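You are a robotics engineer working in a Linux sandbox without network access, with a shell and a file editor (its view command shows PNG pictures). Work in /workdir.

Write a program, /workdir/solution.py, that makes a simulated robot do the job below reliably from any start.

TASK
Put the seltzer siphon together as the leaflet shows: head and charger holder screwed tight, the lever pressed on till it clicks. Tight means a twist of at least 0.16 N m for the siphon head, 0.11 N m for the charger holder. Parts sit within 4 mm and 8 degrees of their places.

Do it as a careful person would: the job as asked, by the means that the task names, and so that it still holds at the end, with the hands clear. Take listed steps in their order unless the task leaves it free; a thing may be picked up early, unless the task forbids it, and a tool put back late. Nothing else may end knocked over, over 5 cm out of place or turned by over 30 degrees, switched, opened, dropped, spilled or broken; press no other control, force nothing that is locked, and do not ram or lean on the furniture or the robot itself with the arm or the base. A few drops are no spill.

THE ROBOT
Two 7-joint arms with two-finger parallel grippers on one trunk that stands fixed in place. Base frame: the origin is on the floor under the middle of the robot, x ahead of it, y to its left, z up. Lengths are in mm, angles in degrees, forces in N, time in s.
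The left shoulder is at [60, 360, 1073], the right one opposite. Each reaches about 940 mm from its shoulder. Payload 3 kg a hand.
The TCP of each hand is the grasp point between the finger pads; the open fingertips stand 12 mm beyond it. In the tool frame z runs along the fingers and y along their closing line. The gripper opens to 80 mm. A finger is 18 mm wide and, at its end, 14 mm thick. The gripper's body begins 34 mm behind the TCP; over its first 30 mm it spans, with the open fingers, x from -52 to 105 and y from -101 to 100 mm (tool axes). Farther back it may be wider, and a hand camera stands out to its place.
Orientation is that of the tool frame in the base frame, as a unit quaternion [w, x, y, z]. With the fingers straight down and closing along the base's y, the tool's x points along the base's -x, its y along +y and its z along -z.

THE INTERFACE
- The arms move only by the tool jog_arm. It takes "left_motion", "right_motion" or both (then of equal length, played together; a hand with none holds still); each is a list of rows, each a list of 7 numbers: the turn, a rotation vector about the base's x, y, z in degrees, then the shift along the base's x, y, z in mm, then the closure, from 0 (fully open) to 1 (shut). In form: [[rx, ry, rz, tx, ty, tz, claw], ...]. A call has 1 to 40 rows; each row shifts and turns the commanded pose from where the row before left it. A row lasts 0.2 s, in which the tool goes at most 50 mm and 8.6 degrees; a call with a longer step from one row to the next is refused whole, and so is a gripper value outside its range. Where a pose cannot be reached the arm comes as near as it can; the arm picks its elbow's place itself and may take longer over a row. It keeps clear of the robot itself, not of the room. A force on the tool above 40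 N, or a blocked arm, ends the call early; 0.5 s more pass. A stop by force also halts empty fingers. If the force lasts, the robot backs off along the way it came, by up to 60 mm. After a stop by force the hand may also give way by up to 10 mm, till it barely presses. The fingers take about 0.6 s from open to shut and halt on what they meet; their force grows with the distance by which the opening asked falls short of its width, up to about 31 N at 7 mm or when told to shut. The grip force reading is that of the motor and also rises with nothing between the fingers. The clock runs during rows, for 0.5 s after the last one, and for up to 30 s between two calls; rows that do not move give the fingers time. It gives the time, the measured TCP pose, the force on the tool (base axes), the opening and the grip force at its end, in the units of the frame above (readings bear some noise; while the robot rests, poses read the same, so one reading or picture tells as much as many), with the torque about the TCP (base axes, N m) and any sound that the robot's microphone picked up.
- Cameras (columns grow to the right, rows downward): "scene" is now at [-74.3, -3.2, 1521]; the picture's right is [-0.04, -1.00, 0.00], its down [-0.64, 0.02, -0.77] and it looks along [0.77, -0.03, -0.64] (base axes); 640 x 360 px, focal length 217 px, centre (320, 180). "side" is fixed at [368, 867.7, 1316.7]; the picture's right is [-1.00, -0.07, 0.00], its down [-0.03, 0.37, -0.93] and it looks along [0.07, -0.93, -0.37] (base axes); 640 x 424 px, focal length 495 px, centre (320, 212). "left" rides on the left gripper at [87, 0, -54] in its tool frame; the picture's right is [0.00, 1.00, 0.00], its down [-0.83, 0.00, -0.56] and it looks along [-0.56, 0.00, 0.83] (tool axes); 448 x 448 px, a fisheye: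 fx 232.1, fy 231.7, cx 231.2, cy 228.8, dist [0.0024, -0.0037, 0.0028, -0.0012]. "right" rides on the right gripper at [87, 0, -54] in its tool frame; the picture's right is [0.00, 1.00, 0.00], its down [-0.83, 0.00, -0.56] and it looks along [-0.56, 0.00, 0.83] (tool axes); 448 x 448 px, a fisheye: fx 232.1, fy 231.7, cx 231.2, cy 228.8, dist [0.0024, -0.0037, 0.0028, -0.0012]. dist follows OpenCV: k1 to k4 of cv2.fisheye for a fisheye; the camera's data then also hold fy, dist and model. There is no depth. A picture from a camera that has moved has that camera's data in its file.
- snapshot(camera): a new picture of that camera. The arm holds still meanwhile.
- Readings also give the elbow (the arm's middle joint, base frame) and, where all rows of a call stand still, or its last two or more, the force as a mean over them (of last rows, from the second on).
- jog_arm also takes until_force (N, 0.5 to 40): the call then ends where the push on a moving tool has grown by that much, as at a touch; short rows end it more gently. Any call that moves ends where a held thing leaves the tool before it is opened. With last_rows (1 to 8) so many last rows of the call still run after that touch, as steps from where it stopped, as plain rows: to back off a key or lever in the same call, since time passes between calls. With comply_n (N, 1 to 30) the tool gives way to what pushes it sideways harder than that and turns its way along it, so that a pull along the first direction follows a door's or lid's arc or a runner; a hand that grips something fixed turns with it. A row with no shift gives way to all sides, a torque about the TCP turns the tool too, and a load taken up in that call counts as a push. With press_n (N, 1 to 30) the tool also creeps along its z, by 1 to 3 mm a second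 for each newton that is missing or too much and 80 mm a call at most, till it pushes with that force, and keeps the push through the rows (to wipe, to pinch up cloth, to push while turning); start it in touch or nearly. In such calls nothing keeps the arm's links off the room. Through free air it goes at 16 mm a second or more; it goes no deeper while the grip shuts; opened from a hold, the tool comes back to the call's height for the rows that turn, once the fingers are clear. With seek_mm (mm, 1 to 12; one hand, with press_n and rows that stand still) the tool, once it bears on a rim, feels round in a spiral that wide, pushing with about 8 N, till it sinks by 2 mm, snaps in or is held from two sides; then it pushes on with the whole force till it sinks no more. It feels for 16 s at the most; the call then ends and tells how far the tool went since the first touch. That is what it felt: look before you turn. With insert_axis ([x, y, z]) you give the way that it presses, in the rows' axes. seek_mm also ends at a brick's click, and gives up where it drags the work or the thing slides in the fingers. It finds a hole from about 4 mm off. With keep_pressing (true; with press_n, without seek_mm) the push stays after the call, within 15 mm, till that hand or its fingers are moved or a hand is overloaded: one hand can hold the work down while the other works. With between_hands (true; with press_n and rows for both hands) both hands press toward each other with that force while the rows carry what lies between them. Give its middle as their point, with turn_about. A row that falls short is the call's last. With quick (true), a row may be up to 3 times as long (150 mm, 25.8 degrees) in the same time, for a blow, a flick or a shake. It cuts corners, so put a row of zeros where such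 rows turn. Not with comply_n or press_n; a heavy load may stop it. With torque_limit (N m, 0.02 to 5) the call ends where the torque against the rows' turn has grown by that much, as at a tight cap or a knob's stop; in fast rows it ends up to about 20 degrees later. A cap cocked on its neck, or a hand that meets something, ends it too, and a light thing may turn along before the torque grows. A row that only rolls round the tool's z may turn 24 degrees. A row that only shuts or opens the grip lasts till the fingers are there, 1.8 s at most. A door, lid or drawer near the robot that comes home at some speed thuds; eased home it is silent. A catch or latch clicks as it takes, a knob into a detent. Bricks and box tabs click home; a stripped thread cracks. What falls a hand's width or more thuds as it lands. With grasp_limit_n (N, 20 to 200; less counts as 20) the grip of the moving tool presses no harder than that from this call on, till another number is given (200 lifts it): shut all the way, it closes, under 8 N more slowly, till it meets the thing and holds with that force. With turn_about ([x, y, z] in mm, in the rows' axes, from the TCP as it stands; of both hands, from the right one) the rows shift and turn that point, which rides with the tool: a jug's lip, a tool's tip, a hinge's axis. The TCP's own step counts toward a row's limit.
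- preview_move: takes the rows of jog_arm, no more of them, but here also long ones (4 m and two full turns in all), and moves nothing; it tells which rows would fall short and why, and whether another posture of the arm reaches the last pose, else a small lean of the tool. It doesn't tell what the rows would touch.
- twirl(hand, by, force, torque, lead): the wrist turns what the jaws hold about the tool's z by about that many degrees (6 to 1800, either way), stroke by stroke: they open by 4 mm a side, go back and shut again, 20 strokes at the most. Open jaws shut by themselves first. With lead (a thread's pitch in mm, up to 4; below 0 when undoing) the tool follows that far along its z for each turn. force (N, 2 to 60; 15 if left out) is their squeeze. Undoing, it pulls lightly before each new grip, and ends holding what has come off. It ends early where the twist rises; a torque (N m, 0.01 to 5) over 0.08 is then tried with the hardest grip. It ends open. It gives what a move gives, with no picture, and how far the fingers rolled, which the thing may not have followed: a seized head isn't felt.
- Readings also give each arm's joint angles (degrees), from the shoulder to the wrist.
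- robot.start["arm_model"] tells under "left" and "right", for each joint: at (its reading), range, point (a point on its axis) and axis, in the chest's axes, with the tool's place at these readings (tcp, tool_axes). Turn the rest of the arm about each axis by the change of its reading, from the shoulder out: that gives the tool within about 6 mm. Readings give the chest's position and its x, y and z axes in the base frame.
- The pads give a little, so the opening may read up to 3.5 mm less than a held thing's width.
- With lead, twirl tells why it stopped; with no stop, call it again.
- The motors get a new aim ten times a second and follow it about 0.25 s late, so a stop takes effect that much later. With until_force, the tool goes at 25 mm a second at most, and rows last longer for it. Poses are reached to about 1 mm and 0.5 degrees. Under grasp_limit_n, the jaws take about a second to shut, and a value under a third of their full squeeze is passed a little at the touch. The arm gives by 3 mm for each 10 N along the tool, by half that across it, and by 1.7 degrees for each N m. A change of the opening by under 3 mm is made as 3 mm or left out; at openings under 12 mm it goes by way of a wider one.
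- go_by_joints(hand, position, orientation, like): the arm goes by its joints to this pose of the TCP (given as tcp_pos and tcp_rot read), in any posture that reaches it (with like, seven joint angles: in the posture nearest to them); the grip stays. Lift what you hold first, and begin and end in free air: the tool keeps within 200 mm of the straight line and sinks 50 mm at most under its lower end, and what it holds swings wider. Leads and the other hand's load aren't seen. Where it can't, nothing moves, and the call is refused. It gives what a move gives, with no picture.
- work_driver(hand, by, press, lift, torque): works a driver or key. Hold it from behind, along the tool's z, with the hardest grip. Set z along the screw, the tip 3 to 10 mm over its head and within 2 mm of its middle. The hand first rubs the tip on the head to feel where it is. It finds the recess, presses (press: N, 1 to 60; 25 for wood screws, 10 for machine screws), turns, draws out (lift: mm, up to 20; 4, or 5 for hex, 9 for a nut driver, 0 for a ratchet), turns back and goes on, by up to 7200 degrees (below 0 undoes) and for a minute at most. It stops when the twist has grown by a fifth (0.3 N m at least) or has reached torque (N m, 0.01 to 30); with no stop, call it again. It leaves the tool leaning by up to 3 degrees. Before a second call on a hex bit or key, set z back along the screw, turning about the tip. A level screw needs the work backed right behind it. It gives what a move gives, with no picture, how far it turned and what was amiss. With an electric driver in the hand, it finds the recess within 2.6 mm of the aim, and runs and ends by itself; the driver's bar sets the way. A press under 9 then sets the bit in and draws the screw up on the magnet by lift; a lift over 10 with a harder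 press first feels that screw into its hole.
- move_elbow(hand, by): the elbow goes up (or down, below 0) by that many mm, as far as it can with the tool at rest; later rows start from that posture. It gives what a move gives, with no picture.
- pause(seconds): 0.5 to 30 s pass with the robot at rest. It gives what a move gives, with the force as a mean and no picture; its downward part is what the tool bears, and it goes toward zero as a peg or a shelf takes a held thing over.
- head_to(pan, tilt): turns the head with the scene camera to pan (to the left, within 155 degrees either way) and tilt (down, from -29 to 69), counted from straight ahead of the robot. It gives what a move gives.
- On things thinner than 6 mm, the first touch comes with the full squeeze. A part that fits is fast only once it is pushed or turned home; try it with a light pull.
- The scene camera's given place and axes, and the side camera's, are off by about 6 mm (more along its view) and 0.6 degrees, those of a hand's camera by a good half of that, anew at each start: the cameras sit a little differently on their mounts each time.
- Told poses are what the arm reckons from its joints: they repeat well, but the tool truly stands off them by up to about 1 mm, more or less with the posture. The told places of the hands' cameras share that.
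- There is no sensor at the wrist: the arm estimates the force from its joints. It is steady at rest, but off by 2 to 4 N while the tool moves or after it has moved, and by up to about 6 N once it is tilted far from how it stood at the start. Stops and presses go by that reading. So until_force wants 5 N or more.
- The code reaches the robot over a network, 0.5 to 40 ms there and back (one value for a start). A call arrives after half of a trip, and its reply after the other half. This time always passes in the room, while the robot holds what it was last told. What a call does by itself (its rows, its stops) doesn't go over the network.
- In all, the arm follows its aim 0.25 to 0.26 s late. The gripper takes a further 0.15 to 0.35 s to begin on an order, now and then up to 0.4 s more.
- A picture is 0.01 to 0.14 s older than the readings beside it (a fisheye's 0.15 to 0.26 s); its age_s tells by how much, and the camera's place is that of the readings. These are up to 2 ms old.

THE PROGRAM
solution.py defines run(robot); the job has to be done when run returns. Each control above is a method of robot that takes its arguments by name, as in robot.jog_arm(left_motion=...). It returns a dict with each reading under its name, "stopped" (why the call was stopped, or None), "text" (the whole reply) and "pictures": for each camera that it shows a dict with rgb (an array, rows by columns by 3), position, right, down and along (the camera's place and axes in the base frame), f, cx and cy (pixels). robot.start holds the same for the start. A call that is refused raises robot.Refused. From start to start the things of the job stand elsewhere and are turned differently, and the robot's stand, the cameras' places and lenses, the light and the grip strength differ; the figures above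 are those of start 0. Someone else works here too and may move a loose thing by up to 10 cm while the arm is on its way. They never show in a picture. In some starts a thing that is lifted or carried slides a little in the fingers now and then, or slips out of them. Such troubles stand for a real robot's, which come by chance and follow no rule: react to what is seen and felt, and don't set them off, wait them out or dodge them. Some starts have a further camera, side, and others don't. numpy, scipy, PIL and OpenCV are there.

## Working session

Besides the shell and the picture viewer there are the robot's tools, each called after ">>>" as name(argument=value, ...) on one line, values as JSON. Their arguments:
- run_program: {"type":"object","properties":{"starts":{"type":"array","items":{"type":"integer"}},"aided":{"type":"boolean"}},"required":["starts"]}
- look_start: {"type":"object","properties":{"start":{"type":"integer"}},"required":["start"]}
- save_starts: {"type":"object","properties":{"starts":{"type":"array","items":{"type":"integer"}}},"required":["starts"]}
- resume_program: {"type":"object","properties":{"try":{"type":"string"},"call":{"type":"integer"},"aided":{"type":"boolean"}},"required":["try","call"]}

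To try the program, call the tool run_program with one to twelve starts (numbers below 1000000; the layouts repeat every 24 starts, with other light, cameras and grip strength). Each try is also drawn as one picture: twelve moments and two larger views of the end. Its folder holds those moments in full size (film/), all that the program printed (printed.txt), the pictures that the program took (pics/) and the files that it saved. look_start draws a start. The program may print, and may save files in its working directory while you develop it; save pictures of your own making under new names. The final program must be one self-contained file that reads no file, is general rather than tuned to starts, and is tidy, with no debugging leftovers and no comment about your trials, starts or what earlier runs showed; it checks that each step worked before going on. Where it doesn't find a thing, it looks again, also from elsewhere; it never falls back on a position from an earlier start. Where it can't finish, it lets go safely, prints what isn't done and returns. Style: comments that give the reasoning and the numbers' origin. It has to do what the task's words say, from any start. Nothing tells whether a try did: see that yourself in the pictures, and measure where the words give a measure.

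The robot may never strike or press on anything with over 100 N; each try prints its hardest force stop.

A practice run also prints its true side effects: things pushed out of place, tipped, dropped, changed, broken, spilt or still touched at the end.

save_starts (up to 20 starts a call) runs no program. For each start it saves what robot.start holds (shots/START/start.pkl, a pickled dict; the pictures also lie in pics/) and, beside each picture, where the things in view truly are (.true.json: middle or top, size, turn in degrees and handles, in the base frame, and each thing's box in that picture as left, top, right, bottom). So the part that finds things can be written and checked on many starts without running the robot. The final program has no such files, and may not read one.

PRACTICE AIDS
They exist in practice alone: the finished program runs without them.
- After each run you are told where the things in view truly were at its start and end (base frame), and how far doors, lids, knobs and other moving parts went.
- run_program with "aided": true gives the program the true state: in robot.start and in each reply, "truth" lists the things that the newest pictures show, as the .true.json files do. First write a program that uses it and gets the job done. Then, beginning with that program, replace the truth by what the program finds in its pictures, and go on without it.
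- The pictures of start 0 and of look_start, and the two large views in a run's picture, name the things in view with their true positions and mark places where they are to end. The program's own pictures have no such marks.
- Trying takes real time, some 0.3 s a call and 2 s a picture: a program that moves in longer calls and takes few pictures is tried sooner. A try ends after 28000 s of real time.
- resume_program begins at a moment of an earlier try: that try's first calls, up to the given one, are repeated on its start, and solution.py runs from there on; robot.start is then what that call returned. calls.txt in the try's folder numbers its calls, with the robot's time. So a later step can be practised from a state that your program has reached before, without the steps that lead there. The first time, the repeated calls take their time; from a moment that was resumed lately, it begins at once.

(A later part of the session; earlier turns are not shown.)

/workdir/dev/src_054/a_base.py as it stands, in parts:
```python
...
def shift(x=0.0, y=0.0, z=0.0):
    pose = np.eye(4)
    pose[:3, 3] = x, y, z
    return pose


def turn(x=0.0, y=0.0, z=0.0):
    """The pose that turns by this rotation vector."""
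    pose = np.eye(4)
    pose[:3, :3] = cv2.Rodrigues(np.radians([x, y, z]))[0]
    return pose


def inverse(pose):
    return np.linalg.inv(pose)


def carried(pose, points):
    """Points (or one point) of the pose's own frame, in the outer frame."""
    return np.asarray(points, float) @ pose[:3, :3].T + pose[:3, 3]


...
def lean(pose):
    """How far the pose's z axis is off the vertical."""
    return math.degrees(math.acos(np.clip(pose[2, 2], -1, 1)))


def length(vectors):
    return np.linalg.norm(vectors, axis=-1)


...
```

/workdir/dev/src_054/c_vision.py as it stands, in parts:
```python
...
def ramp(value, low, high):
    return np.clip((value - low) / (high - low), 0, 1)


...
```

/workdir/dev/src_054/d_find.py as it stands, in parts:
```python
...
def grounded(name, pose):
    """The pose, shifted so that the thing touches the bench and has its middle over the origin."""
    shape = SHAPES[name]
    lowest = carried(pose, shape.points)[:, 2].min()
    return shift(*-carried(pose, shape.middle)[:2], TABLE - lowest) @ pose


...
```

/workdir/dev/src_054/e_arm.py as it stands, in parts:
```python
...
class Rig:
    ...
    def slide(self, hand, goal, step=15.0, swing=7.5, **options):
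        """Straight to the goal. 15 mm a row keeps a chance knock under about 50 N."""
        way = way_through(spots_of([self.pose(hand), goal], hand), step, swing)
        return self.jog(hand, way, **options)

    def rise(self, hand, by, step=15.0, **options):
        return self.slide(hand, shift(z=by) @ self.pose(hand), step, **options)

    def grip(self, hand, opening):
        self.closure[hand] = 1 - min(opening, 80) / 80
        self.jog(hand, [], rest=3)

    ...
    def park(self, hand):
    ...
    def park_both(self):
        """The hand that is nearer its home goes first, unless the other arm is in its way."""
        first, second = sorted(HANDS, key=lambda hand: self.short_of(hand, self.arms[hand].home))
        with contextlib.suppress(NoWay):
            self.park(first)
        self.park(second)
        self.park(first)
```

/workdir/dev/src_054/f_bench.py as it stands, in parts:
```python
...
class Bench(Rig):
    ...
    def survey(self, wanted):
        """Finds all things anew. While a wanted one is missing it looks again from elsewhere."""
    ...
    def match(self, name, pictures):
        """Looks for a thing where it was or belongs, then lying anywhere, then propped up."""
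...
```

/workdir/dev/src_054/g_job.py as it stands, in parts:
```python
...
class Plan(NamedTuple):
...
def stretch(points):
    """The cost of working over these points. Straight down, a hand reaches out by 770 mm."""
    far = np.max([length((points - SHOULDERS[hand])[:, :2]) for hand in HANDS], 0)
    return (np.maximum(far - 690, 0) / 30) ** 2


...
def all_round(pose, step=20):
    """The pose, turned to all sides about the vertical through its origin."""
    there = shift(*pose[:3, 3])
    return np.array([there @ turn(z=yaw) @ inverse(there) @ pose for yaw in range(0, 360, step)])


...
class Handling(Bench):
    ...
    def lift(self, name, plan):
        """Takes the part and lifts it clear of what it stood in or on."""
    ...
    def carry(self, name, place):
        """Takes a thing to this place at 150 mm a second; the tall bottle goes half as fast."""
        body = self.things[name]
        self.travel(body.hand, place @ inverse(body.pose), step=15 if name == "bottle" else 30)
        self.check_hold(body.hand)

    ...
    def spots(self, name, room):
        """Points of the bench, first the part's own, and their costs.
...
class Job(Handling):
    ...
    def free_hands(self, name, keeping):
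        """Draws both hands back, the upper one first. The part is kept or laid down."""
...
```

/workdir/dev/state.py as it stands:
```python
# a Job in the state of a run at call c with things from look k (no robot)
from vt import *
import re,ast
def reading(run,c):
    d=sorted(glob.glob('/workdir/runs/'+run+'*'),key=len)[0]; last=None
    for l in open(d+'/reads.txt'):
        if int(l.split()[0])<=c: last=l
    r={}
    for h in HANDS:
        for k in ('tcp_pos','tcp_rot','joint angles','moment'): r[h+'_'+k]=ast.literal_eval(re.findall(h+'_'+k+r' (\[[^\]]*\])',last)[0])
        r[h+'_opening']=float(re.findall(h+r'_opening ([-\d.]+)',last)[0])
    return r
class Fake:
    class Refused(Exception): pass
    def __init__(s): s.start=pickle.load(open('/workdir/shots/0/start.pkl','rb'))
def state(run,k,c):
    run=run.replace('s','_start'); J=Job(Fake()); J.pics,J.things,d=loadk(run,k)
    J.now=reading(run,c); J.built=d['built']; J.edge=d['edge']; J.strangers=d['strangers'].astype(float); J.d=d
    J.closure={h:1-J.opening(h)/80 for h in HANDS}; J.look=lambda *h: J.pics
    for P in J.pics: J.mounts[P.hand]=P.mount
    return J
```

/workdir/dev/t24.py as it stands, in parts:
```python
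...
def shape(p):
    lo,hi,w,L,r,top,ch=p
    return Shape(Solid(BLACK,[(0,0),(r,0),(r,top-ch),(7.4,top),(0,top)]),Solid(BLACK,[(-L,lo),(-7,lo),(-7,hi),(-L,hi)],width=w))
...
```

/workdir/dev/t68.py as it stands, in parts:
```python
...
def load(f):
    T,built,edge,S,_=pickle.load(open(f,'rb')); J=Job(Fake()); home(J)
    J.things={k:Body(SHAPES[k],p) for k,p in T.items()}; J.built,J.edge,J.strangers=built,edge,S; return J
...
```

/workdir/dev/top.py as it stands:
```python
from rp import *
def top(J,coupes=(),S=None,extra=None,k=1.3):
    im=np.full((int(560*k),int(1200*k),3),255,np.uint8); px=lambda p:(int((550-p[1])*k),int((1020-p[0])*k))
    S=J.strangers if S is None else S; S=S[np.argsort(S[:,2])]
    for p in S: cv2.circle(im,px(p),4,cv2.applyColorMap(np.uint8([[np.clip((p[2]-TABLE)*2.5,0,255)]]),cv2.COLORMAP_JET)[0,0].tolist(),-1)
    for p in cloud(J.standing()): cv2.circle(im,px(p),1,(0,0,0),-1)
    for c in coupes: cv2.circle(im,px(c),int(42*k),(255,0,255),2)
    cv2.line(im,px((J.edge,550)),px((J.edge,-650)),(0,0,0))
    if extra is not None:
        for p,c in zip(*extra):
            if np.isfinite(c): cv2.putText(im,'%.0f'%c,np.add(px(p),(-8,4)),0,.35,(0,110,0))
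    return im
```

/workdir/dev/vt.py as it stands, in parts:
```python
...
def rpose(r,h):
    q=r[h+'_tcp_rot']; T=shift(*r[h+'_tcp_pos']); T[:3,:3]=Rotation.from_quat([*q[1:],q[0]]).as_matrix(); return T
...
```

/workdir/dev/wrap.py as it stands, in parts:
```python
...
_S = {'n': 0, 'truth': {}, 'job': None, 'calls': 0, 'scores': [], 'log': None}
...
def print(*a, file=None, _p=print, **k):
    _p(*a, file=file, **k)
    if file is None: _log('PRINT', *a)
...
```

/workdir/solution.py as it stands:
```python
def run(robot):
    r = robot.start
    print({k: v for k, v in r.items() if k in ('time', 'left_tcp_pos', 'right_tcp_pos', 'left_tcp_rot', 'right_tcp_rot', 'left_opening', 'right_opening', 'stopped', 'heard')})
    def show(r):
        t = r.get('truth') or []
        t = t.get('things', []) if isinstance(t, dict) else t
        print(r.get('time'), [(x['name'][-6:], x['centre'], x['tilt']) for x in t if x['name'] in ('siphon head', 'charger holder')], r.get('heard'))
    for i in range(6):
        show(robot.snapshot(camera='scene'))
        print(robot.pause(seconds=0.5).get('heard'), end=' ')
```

>>> resume_program(try="054_start197", call=118, aided=true)

```text
start 197: the program ran to its end; ended at 222 s after 12 calls; force stops 0; side effects: ss head on the floor; picture: runs/056_start197/film.png
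truly, at the start (base frame, mm): siphon body middle [765.0, -4.0, 819.0], turned -49.0 degrees; neck sleeve middle [766.0, 212.0, 779.0], turned -67.0 degrees; red seal middle [662.0, 47.0, 752.0], turned -117.0 degrees; riser tube middle [788.0, 162.0, 825.0], turned -67.0 degrees; soda charger middle [823.0, -91.0, 762.0], turned -166.0 degrees; siphon head middle [651.0, -91.0, 762.0], turned -178.0 degrees; siphon lever middle [687.0, 147.0, 738.0], turned -61.0 degrees; charger holder middle [765.0, -147.0, 746.0], turned -75.0 degrees; drying peg middle [662.0, 47.0, 743.0], turned -117.0 degrees; gold-rimmed coupe middle [735.0, 405.0, 774.0], turned -90.0 degrees; drying block middle [788.0, 162.0, 750.0], turned -67.0 degrees; gold-rimmed coupe middle [635.0, 500.0, 774.0], turned -90.0 degrees
truly, at the end (base frame, mm): siphon body middle [594.0, -141.0, 819.0], turned -49.0 degrees; neck sleeve middle [593.0, -140.0, 882.0], turned -142.0 degrees; red seal middle [591.0, -140.0, 914.0], turned -104.0 degrees; riser tube middle [592.0, -142.0, 846.0], turned -58.0 degrees; soda charger middle [823.0, -91.0, 762.0], turned -166.0 degrees; siphon head middle [566.0, -905.0, 29.0], turned -58.0 degrees; siphon lever middle [687.0, 147.0, 738.0], turned -61.0 degrees; charger holder middle [765.0, -147.0, 746.0], turned -75.0 degrees; drying peg middle [662.0, 47.0, 743.0], turned -117.0 degrees; drying block middle [788.0, 162.0, 750.0], turned -67.0 degrees; leaflet middle [979.0, -29.0, 863.0], turned -92.0 degrees; dark shelf ring middle [660.0, -550.0, 747.0], turned -90.0 degrees; shelf rest middle [660.0, -550.0, 736.0], turned -90.0 degrees
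{'stopped': 'stopped in row 13 (left hand): the held thing left the tool; the commanded pose is now the measured one', 'time': 215.7, 'left_tcp_pos': [679.1, -55.5, 955.5], 'left_tcp_rot': [0.074, 0.702, 0.705, -0.071], 'left_opening': 31.6, 'right_tcp_pos': [500.9, -400.5, 1090.6], 'right_tcp_rot': [0.001, 0.0, 1.0, 0.0], 'right_opening': 80.1, 'heard': 'thud'}
None [('n head', [643.0, -46.0, 782.0], 30), ('holder', [765.0, -147.0, 746.0], 90)] None
thud, thud None [('n head', [201.0, -398.0, 65.0], 132), ('holder', [765.0, -147.0, 746.0], 90)] None
thud None [('n head', [486.0, -862.0, 40.0], 132), ('holder', [765.0, -147.0, 746.0], 90)] None
None None [('n head', [566.0, -906.0, 29.0], 99), ('holder', [765.0, -147.0, 746.0], 90)] None
None None [('n head', [566.0, -905.0, 29.0], 99), ('holder', [765.0, -147.0, 746.0], 90)] None
None None [('n head', [566.0, -905.0, 29.0], 99), ('holder', [765.0, -147.0, 746.0], 90)] None
None
```

>>> resume_program(try="054_start199", call=266, aided=true)

```text
start 199: the program ran to its end; ended at 518 s after 12 calls; force stops 0; side effects: ss holder on the floor; picture: runs/057_start199/film.png
truly, at the start (base frame, mm): siphon body middle [720.0, -72.0, 819.0], turned -124.0 degrees; neck sleeve middle [799.0, 183.0, 779.0], turned -53.0 degrees; red seal middle [644.0, 92.0, 752.0], turned -108.0 degrees; riser tube middle [833.0, 139.0, 825.0], turned -53.0 degrees; soda charger middle [620.0, 12.0, 762.0], turned -113.0 degrees; siphon head middle [736.0, -220.0, 762.0], turned -149.0 degrees; siphon lever middle [726.0, -395.0, 738.0], turned 42.0 degrees; charger holder middle [852.0, -247.0, 746.0], turned 51.0 degrees; drying peg middle [644.0, 92.0, 743.0], turned -108.0 degrees
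truly, at the end (base frame, mm): siphon body middle [637.0, -79.0, 819.0], turned -79.0 degrees; neck sleeve middle [637.0, -79.0, 882.0], turned -49.0 degrees; red seal middle [637.0, -80.0, 914.0], turned -96.0 degrees; riser tube middle [637.0, -79.0, 846.0], turned -50.0 degrees; soda charger middle [659.0, -111.0, 950.0], turned -120.0 degrees; siphon head middle [628.0, -101.0, 928.0], turned -146.0 degrees; siphon lever middle [654.0, -67.0, 959.0], turned -146.0 degrees; charger holder middle [597.0, 181.0, 16.0], turned -44.0 degrees; drying peg middle [644.0, 92.0, 743.0], turned -108.0 degrees; gold-rimmed coupe middle [735.0, 355.0, 774.0], turned -90.0 degrees; drying block middle [832.0, 139.0, 750.0], turned -53.0 degrees; gold-rimmed coupe middle [635.0, 450.0, 774.0], turned -90.0 degrees; gold-rimmed coupe middle [735.0, 450.0, 774.0], turned -90.0 degrees; dark shelf ring middle [660.0, -600.0, 747.0], turned -90.0 degrees; shelf rest middle [660.0, -600.0, 736.0], turned -90.0 degrees; gold-rimmed coupe middle [835.0, 450.0, 774.0], turned -90.0 degrees
{'stopped': 'stopped in row 10 (left hand): the held thing left the tool; the commanded pose is now the measured one', 'time': 511.2, 'left_tcp_pos': [603.3, 185.4, 1042.6], 'left_tcp_rot': [-0.276, -0.366, 0.881, -0.115], 'left_opening': 0.0, 'right_tcp_pos': [500.5, -399.2, 1089.4], 'right_tcp_rot': [0.0, -0.001, 1.0, -0.001], 'right_opening': 53.6, 'heard': 'thud, thud'}
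None [('n head', [628.0, -101.0, 928.0], 0), ('holder', [441.0, 26.0, 58.0], 39)] None
thud None [('n head', [628.0, -101.0, 928.0], 0), ('holder', [595.0, 179.0, 18.0], 95)] None
None None [('n head', [628.0, -101.0, 928.0], 0), ('holder', [597.0, 181.0, 16.0], 90)] None
None None [('n head', [628.0, -101.0, 928.0], 0), ('holder', [597.0, 181.0, 16.0], 90)] None
None None [('n head', [628.0, -101.0, 928.0], 0), ('holder', [597.0, 181.0, 16.0], 90)] None
None None [('n head', [628.0, -101.0, 928.0], 0), ('holder', [597.0, 181.0, 16.0], 90)] None
None
```

>>> resume_program(try="054_start192", call=391, aided=true)

```text
start 192: the program ran to its end; ended at 786 s after 12 calls; force stops 0; side effects: ss holder on the floor; picture: runs/058_start192/film.png
truly, at the start (base frame, mm): siphon body middle [806.0, -127.0, 819.0], turned 88.0 degrees; neck sleeve middle [830.0, 164.0, 779.0], turned -88.0 degrees; red seal middle [718.0, -38.0, 752.0], turned -102.0 degrees; riser tube middle [831.0, 109.0, 825.0], turned -88.0 degrees; soda charger middle [701.0, 162.0, 762.0], turned -98.0 degrees; siphon head middle [845.0, -272.0, 762.0], turned 6.0 degrees; siphon lever middle [708.0, -306.0, 738.0], turned -167.0 degrees; charger holder middle [841.0, -32.0, 746.0], turned 176.0 degrees; gold-rimmed coupe middle [785.0, 305.0, 774.0], turned -90.0 degrees; gold-rimmed coupe middle [685.0, 400.0, 774.0], turned -90.0 degrees; drying block middle [831.0, 109.0, 750.0], turned -88.0 degrees; gold-rimmed coupe middle [785.0, 400.0, 774.0], turned -90.0 degrees; drying peg middle [718.0, -38.0, 743.0], turned -102.0 degrees; gold-rimmed coupe middle [685.0, 495.0, 774.0], turned -90.0 degrees
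truly, at the end (base frame, mm): siphon body middle [647.0, 59.0, 819.0], turned 128.0 degrees; neck sleeve middle [647.0, 59.0, 882.0], turned 156.0 degrees; red seal middle [646.0, 59.0, 914.0], turned 63.0 degrees; riser tube middle [645.0, 59.0, 846.0], turned -113.0 degrees; soda charger middle [650.0, 98.0, 950.0], turned -98.0 degrees; siphon head middle [667.0, 71.0, 928.0], turned -5.0 degrees; siphon lever middle [625.0, 61.0, 959.0], turned -5.0 degrees; charger holder middle [151.0, 357.0, 16.0], turned -135.0 degrees; drying peg middle [717.0, -38.0, 743.0], turned -102.0 degrees; gold-rimmed coupe middle [685.0, 400.0, 774.0], turned -90.0 degrees; gold-rimmed coupe middle [685.0, 495.0, 774.0], turned -90.0 degrees; drying block middle [831.0, 109.0, 750.0], turned -88.0 degrees; gold-rimmed coupe middle [785.0, 400.0, 774.0], turned -90.0 degrees; gold-rimmed coupe middle [785.0, 495.0, 774.0], turned -90.0 degrees; gold-rimmed coupe middle [785.0, 305.0, 774.0], turned -90.0 degrees
{'stopped': 'stopped in row 12 (right hand): the held thing left the tool; the commanded pose is now the measured one', 'time': 780.4, 'left_tcp_pos': [499.9, 400.2, 1089.9], 'left_tcp_rot': [-0.002, -0.002, 1.0, -0.001], 'left_opening': 80.2, 'right_tcp_pos': [638.2, -93.7, 1047.2], 'right_tcp_rot': [0.03, 0.881, -0.468, 0.058], 'right_opening': 0.0, 'heard': 'thud'}
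None [('n head', [667.0, 71.0, 928.0], 0), ('holder', [363.0, 142.0, 67.0], 40)] None
thud, thud None [('n head', [667.0, 71.0, 928.0], 0), ('holder', [143.0, 365.0, 23.0], 108)] None
None None [('n head', [667.0, 71.0, 928.0], 0), ('holder', [151.0, 357.0, 16.0], 90)] None
None None [('n head', [667.0, 71.0, 928.0], 0), ('holder', [151.0, 357.0, 16.0], 90)] None
None None [('n head', [667.0, 71.0, 928.0], 0), ('holder', [151.0, 357.0, 16.0], 90)] None
None None [('n head', [667.0, 71.0, 928.0], 0), ('holder', [151.0, 357.0, 16.0], 90)] None
None
```

```bash
cd /workdir && cat > dev/drop6.py <<'E'

# lets parts fall from several heights and attitudes, to see how far they travel
_rng = np.random.default_rng()
def _where(job, name):
    _S['truth'] = {}
    job.robot.snapshot(camera='scene')
    if name not in _S['truth']:
        for h in HANDS: job.robot.snapshot(camera=h)
    return _S['truth'].get(name)
def _run(robot):
    job = Job(robot); _S['job'] = job; out = open('drops.txt', 'w')
    job.park_both(); job.survey(LANDMARKS + LOOSE)
    for name in ('holder', 'head', 'charger', 'lever', 'sleeve', 'seal', 'tube'):
        try:
            points, costs = (e[1:] for e in job.spots(name, 170))
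            costs = costs - stretch(points) + 6 * ramp(points[:, 0] - job.edge, 200, 60) + 3 * ramp(abs(points[:, 1]), 100, 300)
            pose = job.things[name].pose
            kind = _rng.choice(['up', 'up', 'tilt', 'flat'] if name == 'holder' else ['up', 'up', 'up', 'tilt'])
            plan = Plan()
            for n in np.argsort(costs)[:40:8]:
                p = points[n]
                rest = grounded(name, np.eye(4) if kind != 'flat' else turn(y=90))
                plan = job.plan(name, pose, FINAL_GRIPS[name], all_round(shift(*p[:2], 60) @ rest), 100)
                if plan.cost < np.inf: break
            if plan.cost == np.inf: print(name, 'no plan'); continue
            job.lift(name, plan); job.carry(name, plan.place); h = plan.hand; body = job.things[name]
            tilt = 0
            if kind == 'tilt':
                tilt = _rng.uniform(12, 30) * _rng.choice([-1, 1])
                job.slide(h, job.pose(h) @ turn(y=tilt))
            height = _rng.choice([130, 230, 230])
            job.rise(h, height - 60, 20)
            at = job.pose(h) @ body.pose; mid = carried(at, body.shape.middle)
            job.grip(h, 80); job.now = robot.pause(seconds=3)
            body.hand = None; del job.things[name]
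            job.park(h)
            t = _where(job, name)
            print(repr(dict(name=name, kind=str(kind), lean=round(lean(at)), h=int(height), mid=mid.round().tolist(), end=t and t['centre'], tilt=t and t['tilt'], edge=float(job.edge), bottle=job.things['bottle'].pose[:2, 3].round().tolist())), file=out, flush=True)
            if t and t['centre'][2] > 700:
                c = np.array(t['centre']); r = 90 if name == 'tube' else 30
                job.strangers = np.vstack([job.strangers, c + np.mgrid[-r:r + 1:15, -r:r + 1:15, 0:21:20].reshape(3, -1).T])
        except Trouble as e:
            print(name, e)
            try: job.free_hands(name, False)
            except Trouble as e: print('stuck', e); return
E
python3 dev/build.py <(cat dev/wrap.py dev/drop6.py) 2>&1 | tail -1; cat dev/build.py; tail -5 solution.py; grep -n "def grounded" -A8 src/*.py; grep -n "RESTS = " -B6 -A40 src/*.py | cut -d- -f3- | head -90
```

```text
import glob,sys
def source(dev=None):
    s=''.join(open(f).read() for f in sorted(glob.glob('/workdir/src/*.py')))
    return s.rstrip()+'\n'+(open(dev).read() if dev else '')
if __name__=='__main__':
    open('/workdir/solution.py','w').write(source(sys.argv[1] if len(sys.argv)>1 else None))
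                job.strangers = np.vstack([job.strangers, c + np.mgrid[-r:r + 1:15, -r:r + 1:15, 0:21:20].reshape(3, -1).T])
        except Trouble as e:
            print(name, e)
            try: job.free_hands(name, False)
            except Trouble as e: print('stuck', e); return
src/d_find.py:12:def grounded(name, pose):
src/d_find.py-13-    """The pose, shifted so that the thing touches the bench and has its middle over the origin."""
src/d_find.py-14-    shape = SHAPES[name]
src/d_find.py-15-    lowest = carried(pose, shape.points)[:, 2].min()
src/d_find.py-16-    return shift(*-carried(pose, shape.middle)[:2], TABLE - lowest) @ pose
src/d_find.py-17-
src/d_find.py-18-
src/d_find.py-19-def resting(name, tilt=0.0, side=0.0):
src/d_find.py-20-    """The pose of a thing on the bench that leans toward this side of its own."""
    """The pose of a thing on the bench that leans toward this side of its own."""
    return grounded(name, turn(y=tilt) @ turn(z=-side))


# The ways in which things come to rest: the faces of their convex hulls that lie under their
# middles of weight. The head can lie on any two of spout, socket, pin and skirt.
src/d_find.py:26:RESTS = {name: [resting(name, *way) for way in ways] for name, ways in {
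    "belly": [(0, 0)], "bottle": [(0, 0)], "rack": [(0, 0)], "seal": [(0, 0), (90, 0)],
    "tube": [(86.6, 0)], "charger": [(90, 0)],
    "sleeve": [(0, 0), (86.1, 0), (180, 0)], "holder": [(90, 0), (0, 0), (180, 0)],
    "head": [(0, 0), (45, 50), (92, 165), (98, -71), (131, -61), (151, 25)],
    "lever": [(0, 0), (96, 94), (96, -94), (171, 180)]}.items()}
SEAL_ON_PEG = shift(z=20)
IN_RACK = {"tube": [shift(z=6)], "sleeve": [shift(-55, 0, 20), shift(55, 0, 20)]}
SET_UP = {"seal": [SEAL_ON_PEG @ resting("seal")], "charger": [resting("charger")]}
# A fallen part may also end up on the rack, or leaning on that or on another thing.
ON_RACK = {name: [shift(z=40) @ rest for rest in RESTS[name]]
           for name in ("sleeve", "seal", "lever", "holder")}
PROPPED = {name: [resting(name, tilt) for tilt in tilts] for name, tilts in {
    "sleeve": (25, 50, 130, 155), "seal": (18, 45, 72), "tube": (73, 100, 58, 115, 43, 28)}.items()}
# The tube can also hang by its flange from the rim of the seal, outside the bottle.
HANGING = [turn(z=yaw) @ shift(41, 0, 28) @ turn(y=-5) for yaw in range(0, 360, 10)]

# What gives each thing away: its stuff, and the middle and radius of the patch made of it.
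SIGNS = {"belly": (BLUE, (0, 0, 80), 31), "bottle": (BLUE, (0, 0, 80), 31),
         "rack": (WOOD, (0, 0, 30), 40), "seal": (RED, (0, 0, 3), 15),
         "head": (BRASS, (0, SOCKET, 36), 11), "charger": (BRASS, (0, 0, 38), 9),
         "holder": (BLACK, (0, 0, 28), 18), "lever": (BLACK, (-18, 0, 6), 12),
         "sleeve": (GREY, (0, 0, 32), 18), "tube": (GREY, (0, 0, 100), 9)}


def laid_on_plane(pictures, images, height):
    """The pictures' images on a level plane: NaN where it is out of sight or seen too flatly."""
    plane = bench_plane(height)
    return np.array([np.where(unit(picture.camera[:3, 3] - plane)[..., 2] > 0.42,
                              read_at(image, picture.project(plane), np.nan), np.nan)
                     for picture, image in zip(pictures, images)])


def busy(picture):
    """An image of where the picture shows an edge or a colour, as bare bench doesn't."""
    image = length(np.hypot(*picture.slope(0.7))[..., :3]) > 0.16
    image |= likeness(cv2.GaussianBlur(picture.tones, (0, 0), 1), GREY) < 0.7
    return cv2.dilate(image.astype(np.float32), np.ones((3, 3)))


def patches(picture, stuff, others):
```

```bash
cd /workdir && python3 -c "import solution" && grep -c "def _run" solution.py
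```

```text
1
```

>>> run_program(starts=[1,2,3,7,8,9], aided=true)

```text
start 1: the program ran to its end; ended at 158 s after 79 calls; force stops 0; side effects: none; picture: runs/059_start1/film.png
truly, at the start (base frame, mm): siphon body middle [680.0, 179.0, 819.0], turned -62.0 degrees; neck sleeve middle [824.0, 193.0, 779.0], turned -81.0 degrees; red seal middle [607.0, 28.0, 752.0], turned -105.0 degrees; riser tube middle [832.0, 139.0, 825.0], turned -81.0 degrees; soda charger middle [782.0, -88.0, 762.0], turned -5.0 degrees; siphon head middle [728.0, -274.0, 762.0], turned 157.0 degrees; siphon lever middle [875.0, -193.0, 738.0], turned -82.0 degrees; charger holder middle [777.0, -379.0, 746.0], turned -56.0 degrees; gold-rimmed coupe middle [635.0, 450.0, 774.0], turned -90.0 degrees; gold-rimmed coupe middle [735.0, 355.0, 774.0], turned -90.0 degrees; gold-rimmed coupe middle [735.0, 450.0, 774.0], turned -90.0 degrees; gold-rimmed coupe middle [635.0, 545.0, 774.0], turned -90.0 degrees; drying peg middle [607.0, 28.0, 743.0], turned -105.0 degrees; gold-rimmed coupe middle [735.0, 545.0, 774.0], turned -90.0 degrees
truly, at the end (base frame, mm): siphon body middle [680.0, 179.0, 819.0], turned -62.0 degrees; neck sleeve middle [709.0, -153.0, 745.0], turned 5.0 degrees; red seal middle [607.0, 28.0, 752.0], turned -105.0 degrees; riser tube middle [833.0, 139.0, 825.0], turned -81.0 degrees; soda charger middle [769.0, -115.0, 739.0], turned 65.0 degrees; siphon head middle [699.0, -327.0, 762.0], turned -178.0 degrees; siphon lever middle [875.0, -193.0, 738.0], turned -82.0 degrees; charger holder middle [623.0, -153.0, 746.0], turned -130.0 degrees; drying peg middle [607.0, 28.0, 743.0], turned -105.0 degrees; leaflet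 middle [1058.0, -119.0, 863.0], turned -95.0 degrees; dark shelf ring middle [660.0, -600.0, 747.0], turned -90.0 degrees; shelf rest middle [660.0, -600.0, 736.0], turned -90.0 degrees
lever no plan
sleeve no free way for the left hand
stuck no free way for the left hand

start 2: the program ran to its end; ended at 263 s after 123 calls; force stops 0; side effects: none; picture: runs/059_start2/film.png
truly, at the start (base frame, mm): siphon body middle [597.0, -19.0, 819.0], turned -67.0 degrees; neck sleeve middle [845.0, 64.0, 779.0], turned -102.0 degrees; red seal middle [726.0, 55.0, 752.0], turned -76.0 degrees; riser tube middle [835.0, 9.0, 825.0], turned -102.0 degrees; soda charger middle [676.0, -172.0, 762.0], turned -17.0 degrees; siphon head middle [724.0, -83.0, 762.0], turned -166.0 degrees; siphon lever middle [817.0, -146.0, 738.0], turned 74.0 degrees; charger holder middle [788.0, -219.0, 746.0], turned 162.0 degrees; gold-rimmed coupe middle [735.0, 305.0, 774.0], turned -90.0 degrees; drying peg middle [726.0, 55.0, 743.0], turned -76.0 degrees; gold-rimmed coupe middle [635.0, 400.0, 774.0], turned -90.0 degrees
truly, at the end (base frame, mm): 
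holder the holder isn't where it was
head the right hand didn't arrive: stopped in row 11 (right hand): the held thing left the tool; the commanded pose is now the measured one

start 3: the program ran to its end; ended at 244 s after 127 calls; force stops 0; side effects: none; picture: runs/059_start3/film.png
truly, at the start (base frame, mm): siphon body middle [609.0, 140.0, 819.0], turned 47.0 degrees; neck sleeve middle [815.0, 179.0, 779.0], turned -112.0 degrees; red seal middle [632.0, -2.0, 752.0], turned -83.0 degrees; riser tube middle [796.0, 127.0, 825.0], turned -112.0 degrees; soda charger middle [880.0, -133.0, 762.0], turned 17.0 degrees; siphon head middle [718.0, -53.0, 762.0], turned 93.0 degrees; siphon lever middle [752.0, -198.0, 738.0], turned 179.0 degrees; charger holder middle [747.0, -333.0, 746.0], turned -111.0 degrees; gold-rimmed coupe middle [635.0, 450.0, 774.0], turned -90.0 degrees; gold-rimmed coupe middle [735.0, 355.0, 774.0], turned -90.0 degrees; drying peg middle [632.0, -2.0, 743.0], turned -83.0 degrees; gold-rimmed coupe middle [735.0, 450.0, 774.0], turned -90.0 degrees; gold-rimmed coupe middle [635.0, 545.0, 774.0], turned -90.0 degrees
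truly, at the end (base frame, mm): siphon body middle [609.0, 140.0, 819.0], turned 47.0 degrees; neck sleeve middle [688.0, -180.0, 745.0], turned -96.0 degrees; red seal middle [755.0, -277.0, 732.0], turned -82.0 degrees; riser tube middle [631.0, -361.0, 739.0], turned 177.0 degrees; soda charger middle [756.0, -83.0, 739.0], turned 100.0 degrees; siphon head middle [887.0, -53.0, 748.0], turned 36.0 degrees; siphon lever middle [818.0, -199.0, 738.0], turned 179.0 degrees; charger holder middle [745.0, -345.0, 746.0], turned 131.0 degrees; gold-rimmed coupe middle [635.0, 450.0, 774.0], turned -90.0 degrees; gold-rimmed coupe middle [635.0, 545.0, 774.0], turned -90.0 degrees; gold-rimmed coupe middle [735.0, 355.0, 774.0], turned -90.0 degrees; gold-rimmed coupe middle [735.0, 450.0, 774.0], turned -90.0 degrees; gold-rimmed coupe middle [735.0, 545.0, 774.0], turned -90.0 degrees; dark shelf ring middle [660.0, -600.0, 747.0], turned -90.0 degrees; shelf rest middle [660.0, -600.0, 736.0], turned -90.0 degrees

start 7: the program ran to its end; ended at 243 s after 128 calls; force stops 0; side effects: none; picture: runs/059_start7/film.png
truly, at the start (base frame, mm): siphon body middle [720.0, -72.0, 819.0], turned -124.0 degrees; neck sleeve middle [799.0, 183.0, 779.0], turned -53.0 degrees; red seal middle [644.0, 92.0, 752.0], turned -108.0 degrees; riser tube middle [833.0, 139.0, 825.0], turned -53.0 degrees; soda charger middle [620.0, 12.0, 762.0], turned -113.0 degrees; siphon head middle [736.0, -220.0, 762.0], turned -149.0 degrees; siphon lever middle [726.0, -395.0, 738.0], turned 42.0 degrees; charger holder middle [852.0, -247.0, 746.0], turned 51.0 degrees; gold-rimmed coupe middle [735.0, 355.0, 774.0], turned -90.0 degrees; drying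 peg middle [644.0, 92.0, 743.0], turned -108.0 degrees; gold-rimmed coupe middle [635.0, 450.0, 774.0], turned -90.0 degrees; gold-rimmed coupe middle [735.0, 450.0, 774.0], turned -90.0 degrees; drying block middle [832.0, 139.0, 750.0], turned -53.0 degrees; gold-rimmed coupe middle [835.0, 450.0, 774.0], turned -90.0 degrees; gold-rimmed coupe middle [635.0, 545.0, 774.0], turned -90.0 degrees; gold-rimmed coupe middle [735.0, 545.0, 774.0], turned -90.0 degrees
truly, at the end (base frame, mm): siphon body middle [720.0, -72.0, 819.0], turned -124.0 degrees; neck sleeve middle [712.0, -277.0, 745.0], turned 6.0 degrees; red seal middle [753.0, -256.0, 732.0], turned -104.0 degrees; riser tube middle [616.0, 309.0, 739.0], turned 23.0 degrees; soda charger middle [797.0, -218.0, 762.0], turned -105.0 degrees; siphon head middle [1057.0, -284.0, 750.0], turned 113.0 degrees; siphon lever middle [668.0, -377.0, 738.0], turned 149.0 degrees; charger holder middle [554.0, 171.0, 746.0], turned -30.0 degrees; gold-rimmed coupe middle [635.0, 450.0, 774.0], turned -90.0 degrees; gold-rimmed coupe middle [635.0, 545.0, 774.0], turned -90.0 degrees; gold-rimmed coupe middle [735.0, 355.0, 774.0], turned -90.0 degrees; gold-rimmed coupe middle [735.0, 450.0, 774.0], turned -90.0 degrees; gold-rimmed coupe middle [735.0, 545.0, 774.0], turned -90.0 degrees; dark shelf ring middle [660.0, -600.0, 747.0], turned -90.0 degrees; shelf rest middle [660.0, -600.0, 736.0], turned -90.0 degrees

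start 8: the program ran to its end; ended at 227 s after 115 calls; force stops 0; side effects: none; picture: runs/059_start8/film.png
truly, at the start (base frame, mm): siphon body middle [649.0, -303.0, 819.0], turned 19.0 degrees; neck sleeve middle [768.0, 68.0, 779.0], turned -67.0 degrees; red seal middle [682.0, 49.0, 752.0], turned -84.0 degrees; riser tube middle [789.0, 17.0, 825.0], turned -67.0 degrees; soda charger middle [828.0, 151.0, 762.0], turned -146.0 degrees; siphon head middle [796.0, -276.0, 762.0], turned 94.0 degrees; siphon lever middle [685.0, -160.0, 738.0], turned 66.0 degrees; charger holder middle [776.0, -113.0, 746.0], turned 12.0 degrees; gold-rimmed coupe middle [635.0, 545.0, 774.0], turned -90.0 degrees; gold-rimmed coupe middle [635.0, 450.0, 774.0], turned -90.0 degrees
truly, at the end (base frame, mm): siphon body middle [649.0, -303.0, 819.0], turned 19.0 degrees; neck sleeve middle [615.0, 291.0, 744.0], turned -103.0 degrees; red seal middle [652.0, 287.0, 745.0], turned -86.0 degrees; riser tube middle [788.0, 161.0, 739.0], turned -163.0 degrees; soda charger middle [575.0, 204.0, 739.0], turned -74.0 degrees; siphon head middle [814.0, -370.0, 762.0], turned 87.0 degrees; siphon lever middle [655.0, -159.0, 738.0], turned -163.0 degrees; charger holder middle [734.0, 219.0, 746.0], turned -110.0 degrees; gold-rimmed coupe middle [635.0, 450.0, 774.0], turned -90.0 degrees; gold-rimmed coupe middle [635.0, 545.0, 774.0], turned -90.0 degrees; gold-rimmed coupe middle [735.0, 355.0, 774.0], turned -90.0 degrees; gold-rimmed coupe middle [735.0, 450.0, 774.0], turned -90.0 degrees; gold-rimmed coupe middle [735.0, 545.0, 774.0], turned -90.0 degrees; dark shelf ring middle [660.0, -600.0, 747.0], turned -90.0 degrees; shelf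 rest middle [660.0, -600.0, 736.0], turned -90.0 degrees
head the head isn't where it was

start 9: the program ran to its end; ended at 197 s after 103 calls; force stops 0; side effects: none; picture: runs/059_start9/film.png
truly, at the start (base frame, mm): siphon body middle [613.0, 20.0, 819.0], turned 87.0 degrees; neck sleeve middle [884.0, 193.0, 779.0], turned -100.0 degrees; red seal middle [685.0, 71.0, 752.0], turned -87.0 degrees; riser tube middle [875.0, 139.0, 825.0], turned -100.0 degrees; soda charger middle [735.0, -68.0, 762.0], turned -179.0 degrees; siphon head middle [765.0, -149.0, 762.0], turned 96.0 degrees; siphon lever middle [681.0, -40.0, 738.0], turned 75.0 degrees; charger holder middle [646.0, -170.0, 746.0], turned -37.0 degrees; drying peg middle [685.0, 71.0, 743.0], turned -87.0 degrees; gold-rimmed coupe middle [735.0, 355.0, 774.0], turned -90.0 degrees; gold-rimmed coupe middle [635.0, 450.0, 774.0], turned -90.0 degrees; gold-rimmed coupe middle [735.0, 450.0, 774.0], turned -90.0 degrees
truly, at the end (base frame, mm): siphon body middle [613.0, 20.0, 819.0], turned 87.0 degrees; neck sleeve middle [646.0, 245.0, 745.0], turned -96.0 degrees; red seal middle [674.0, -190.0, 732.0], turned -146.0 degrees; riser tube middle [766.0, -313.0, 739.0], turned 175.0 degrees; soda charger middle [778.0, -50.0, 739.0], turned -159.0 degrees; siphon head middle [780.0, 41.0, 768.0], turned -117.0 degrees; siphon lever middle [681.0, -40.0, 738.0], turned 75.0 degrees; charger holder middle [594.0, -149.0, 746.0], turned 56.0 degrees; gold-rimmed coupe middle [635.0, 450.0, 774.0], turned -90.0 degrees; gold-rimmed coupe middle [635.0, 545.0, 774.0], turned -90.0 degrees; gold-rimmed coupe middle [735.0, 355.0, 774.0], turned -90.0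 degrees; gold-rimmed coupe middle [735.0, 450.0, 774.0], turned -90.0 degrees; gold-rimmed coupe middle [735.0, 545.0, 774.0], turned -90.0 degrees; dark shelf ring middle [660.0, -600.0, 747.0], turned -90.0 degrees; shelf rest middle [660.0, -600.0, 736.0], turned -90.0 degrees
truly, parts that move: light switch rocker turns from -7 (shut) to 7 (open) degrees: 7 at the start, 7 to 7 on the way, 7 at the end
holder the holder isn't where it was
lever no plan
```

```bash
cd /workdir && cat > dev/dr.py <<'E'
import glob,sys,numpy as np
D=[]
for pat in sys.argv[1:]:
  for f in sorted(glob.glob('/workdir/runs/%s*/drops.txt'%pat)):
    for l in open(f):
        d=eval(l); d['run']=f.split('/')[-2]; D.append(d)
for d in sorted(D,key=lambda d:(d['name'],d['kind'],d['h'])):
    v=None if not d['end'] else (np.array(d['end'])-d['mid'])[:2]
    print('%-8s%-5s lean %3d h %3d'%(d['name'],d['kind'],d['lean'],d['h']),'from',[int(x) for x in d['mid'][:2]],'edge',int(d['edge']),'->',None if v is None else (v.round().astype(int).tolist(),int(np.hypot(*v)),'z',int(d['end'][2])),d['run'][4:])
E
python3 dev/dr.py 059
```

```text
charger up    lean   0 h 130 from [799, 218] edge 538 -> ([-1, 1], 1, 'z', 762) start2
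charger up    lean   0 h 130 from [798, -220] edge 538 -> ([-1, 2], 2, 'z', 762) start7
charger up    lean   0 h 130 from [798, -100] edge 538 -> ([-20, 50], 53, 'z', 739) start9
charger up    lean   0 h 230 from [738, -100] edge 538 -> ([31, -15], 34, 'z', 739) start1
charger up    lean   0 h 230 from [778, -80] edge 538 -> ([-22, -3], 22, 'z', 739) start3
charger up    lean   0 h 230 from [637, 220] edge 538 -> ([-62, -16], 64, 'z', 739) start8
head    tilt  lean  19 h 130 from [749, -73] edge 538 -> ([138, 20], 139, 'z', 748) start3
head    tilt  lean  19 h 230 from [773, -257] edge 538 -> ([284, -27], 285, 'z', 750) start7
head    up    lean   1 h 130 from [769, -253] edge 538 -> ([11, 294], 294, 'z', 768) start9
head    up    lean   0 h 230 from [699, -328] edge 538 -> ([0, 1], 1, 'z', 762) start1
holder  flat  lean  90 h 230 from [631, -159] edge 538 -> ([-8, 6], 10, 'z', 746) start1
holder  flat  lean  90 h 230 from [584, 244] edge 538 -> ([-30, -73], 78, 'z', 746) start7
holder  tilt  lean  25 h 230 from [794, -304] edge 538 -> ([-49, -41], 63, 'z', 746) start3
holder  up    lean   0 h 230 from [698, 240] edge 538 -> ([39, -14], 41, 'z', 746) start8
lever   tilt  lean  28 h 230 from [723, -313] edge 538 -> ([-55, -64], 84, 'z', 738) start7
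lever   tilt  lean  26 h 230 from [668, -138] edge 538 -> ([-13, -21], 24, 'z', 738) start8
lever   up    lean   0 h 130 from [820, -201] edge 538 -> ([-2, 2], 2, 'z', 738) start3
lever   up    lean   0 h 230 from [670, 205] edge 538 -> ([-7, -28], 28, 'z', 738) start2
seal    tilt  lean  27 h 130 from [738, -260] edge 538 -> ([17, -17], 24, 'z', 732) start3
seal    tilt  lean  29 h 230 from [637, -201] edge 538 -> None start2
seal    tilt  lean  16 h 230 from [798, -301] edge 538 -> ([-45, 45], 63, 'z', 732) start7
seal    tilt  lean  16 h 230 from [797, 300] edge 538 -> ([-145, -13], 145, 'z', 745) start8
seal    tilt  lean  27 h 230 from [798, -259] edge 538 -> ([-124, 69], 141, 'z', 732) start9
sleeve  tilt  lean   7 h 130 from [697, -260] edge 538 -> ([15, -17], 22, 'z', 745) start7
sleeve  tilt  lean  18 h 230 from [674, 242] edge 538 -> ([-28, 3], 28, 'z', 745) start9
sleeve  up    lean   0 h 130 from [638, 300] edge 538 -> ([-17, 5], 17, 'z', 745) start8
sleeve  up    lean   0 h 230 from [658, -300] edge 538 -> ([21, -19], 28, 'z', 745) start2
sleeve  up    lean   0 h 230 from [718, -180] edge 538 -> ([-30, 0], 30, 'z', 745) start3
tube    tilt  lean  27 h 130 from [615, 311] edge 538 -> ([1, -2], 2, 'z', 739) start7
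tube    up    lean   0 h 230 from [638, -200] edge 538 -> None start2
tube    up    lean   0 h 230 from [657, -279] edge 538 -> ([-26, -82], 86, 'z', 739) start3
tube    up    lean   0 h 230 from [797, 300] edge 538 -> ([-9, -139], 139, 'z', 739) start8
tube    up    lean   0 h 230 from [777, -219] edge 538 -> ([-11, -94], 94, 'z', 739) start9
```

```bash
cd /workdir/dev && cat > t70.py <<'E'
# where parts went that slipped by chance in the logged runs
from state import *
import os
rows=[]
for d in sorted(glob.glob('/workdir/runs/*/log.txt')):
    d=os.path.dirname(d); run=d.split('/')[-1]
    if not os.path.exists(d+'/reads.txt'): continue
    L=open(d+'/log.txt').read().split('\n'); take=None
    for i,l in enumerate(L):
        m=re.match(r'c(\d+) t\d+ take (\w+) (\w+)',l)
        if m: take=(int(m[1]),m[2],m[3],i)
        if '!' in l and 'left the tool' in l and take:
            c=int(l.split()[0][1:]); c0,name,h,i0=take
            if name=='bottle': continue
            ks=[int(x) for x in re.findall(r'confirm k(\d+)','\n'.join(L[:i0]))]
            if not ks: continue
            k=ks[-1]
            try: K=pickle.load(open(d+'/k%03d.pkl'%(k+1),'rb'))
            except Exception: continue
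            if name not in K['things']: continue
            P0=K['things'][name][0]; r0,r1=reading(run,c0),reading(run,c)
            P=rpose(r1,h)@inverse(rpose(r0,h))@P0; mid=carried(P,SHAPES[name].middle); end=None
            for kk in range(k+3,k+12):
                try: t=pickle.load(open(d+'/k%03d.pkl'%kk,'rb'))['truth'].get(name)
                except Exception: break
                if t: end=np.array(t['centre'])
            b=K['things']['bottle'][0][:2,3]
            rows.append((name,int(carried(P,SHAPES[name].points)[:,2].min()-TABLE),int(lean(P)),mid[:2].round().astype(int).tolist(),int(K['edge']),int(length(mid[:2]-b)),None if end is None else ((end-mid)[:2].round().astype(int).tolist(),int(length((end-mid)[:2])),int(end[2])),run))
for r in sorted(rows,key=lambda r:r[:2]): print('%-8s h %3d lean %3d at %s edge %d bottle %3d ->'%r[:6],*r[6:])
E
python3 t70.py
```

```text
charger  h  14 lean  90 at [663, -2] edge 538 bottle 147 -> ([15, 12], 19, 739) 042_start146
charger  h 203 lean   0 at [609, -31] edge 538 bottle 160 -> ([53, 29], 60, 739) 042_start146
charger  h 287 lean   0 at [642, 86] edge 538 bottle 140 -> ([10, -24], 25, 739) 044_start9
head     h -668 lean 179 at [-18, -5] edge 538 bottle 631 -> ([707, -281], 761, 748) 034_start110
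head     h -527 lean 179 at [-47, -121] edge 534 bottle 673 -> ([791, 188], 812, 753) 034_start111
head     h  60 lean   0 at [668, 4] edge 538 bottle 214 -> ([-16, 29], 32, 762) 044_start21
head     h 150 lean   0 at [710, 6] edge 538 bottle 115 -> ([8, -27], 28, 762) 059_start2
head     h 197 lean   0 at [708, -184] edge 534 bottle 128 -> ([139, 2], 139, 768) 055_start199
holder   h  60 lean  90 at [650, 49] edge 534 bottle 214 -> ([6, -29], 30, 746) 046_start157
holder   h 265 lean  89 at [646, -138] edge 586 bottle 199 -> ([17, 33], 36, 746) 055_start192
lever    h  14 lean   0 at [654, -185] edge 586 bottle 248 -> ([12, -28], 30, 738) 055_start192
lever    h  15 lean   0 at [681, -238] edge 586 bottle 304 -> ([9, -22], 24, 738) 055_start192
lever    h  60 lean   0 at [734, -83] edge 586 bottle 221 -> ([-5, 18], 18, 738) 047_start166
lever    h 166 lean   0 at [737, -80] edge 538 bottle 211 -> ([70, 6], 69, 737) 042_start140
seal     h  59 lean   0 at [713, 33] edge 538 bottle 158 -> ([-11, -7], 13, 737) 040_start139
seal     h 177 lean  28 at [638, -201] edge 538 bottle 187 -> None 059_start2
seal     h 186 lean   0 at [643, 51] edge 538 bottle 117 -> ([2, 28], 28, 747) 043_start9
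seal     h 199 lean   0 at [707, 58] edge 586 bottle  84 -> ([81, -30], 86, 732) 047_start166
seal     h 216 lean   0 at [657, 83] edge 538 bottle  81 -> ([121, -44], 128, 745) 040_start139
tube     h 210 lean   0 at [612, 77] edge 538 bottle  11 -> ([21, -2], 21, 847) 040_start140
```

```bash
cd /workdir/dev && cat t68.py par.sh; grep -l "class Dry\|class Kin\|def jog" *.py
```

```text
# offline planning from the first survey of each layout
from top import *
from t12 import say
def load(f):
    T,built,edge,S,_=pickle.load(open(f,'rb')); J=Job(Fake()); home(J)
    J.things={k:Body(SHAPES[k],p) for k,p in T.items()}; J.built,J.edge,J.strangers=built,edge,S; return J
def play(J,names,first=True):
    out=[]
    def lift(name,plan): out.append('[%s %s->%s %d]'%(name,say(plan,J.things[name].pose),plan.place[:2,3].round(),lean(plan.place)))
    def down(name,plan):
        ch=plan.place@inverse(J.things[name].pose)
        for b in J.group(name): b.pose=ch@b.pose
        J.rest_on_bench(name)
    J.lift=lift; J.set_down=down; J.confirm=J.park=J.park_both=lambda *a:None
    try:
        J.make_room('bottle',0 if first else -6)
        for name in names:
            body,l=J.things[name],SEATS[name].stops[0]+20; seats=all_round(J.seat(name),360 if name=='lever' else 20)
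            for left in (3,2,1,0):
                p=J.plan(name,body.pose,FINAL_GRIPS[name],seats,l,J.siphon)
                d=J.detour(name,seats,l) if p.cost>12 and left else p
                if d.cost+3>=p.cost: break
                out.append(say(p,body.pose)); lift(name,d); down(name,d)
            out.append(name[:3]+' '+say(p,body.pose)); body.pose=seats[0] if p.place is None else p.place; J.built.append(name)
            if name in('head','holder'): out.append('H'+''.join([str(p.hand)[0]+'%.0f'%p.cost for p in [J.hold_for(name,J.things['bottle'].pose)]]))
    except Trouble as e: out.append(str(e))
    return out
if __name__=='__main__':
  for n in range(168,192)[int(sys.argv[1])::2]: print(n,*play(load('/tmp/first%d.pkl'%n),SEATS),flush=True)
  f=['/tmp/s185.pkl','/tmp/s185b.pkl'][int(sys.argv[1])]; print(f,*play(load(f),['lever'],False))
#!/bin/bash
cd /workdir/dev; export OMP_NUM_THREADS=1 OPENBLAS_NUM_THREADS=1
python3 $1 0 ${@:2} > /tmp/a.txt 2>&1 & python3 $1 1 ${@:2} > /tmp/b.txt 2>&1; wait; cat /tmp/a.txt /tmp/b.txt
e19.py
solution_048.py
solution_053.py
solution_054.py
```

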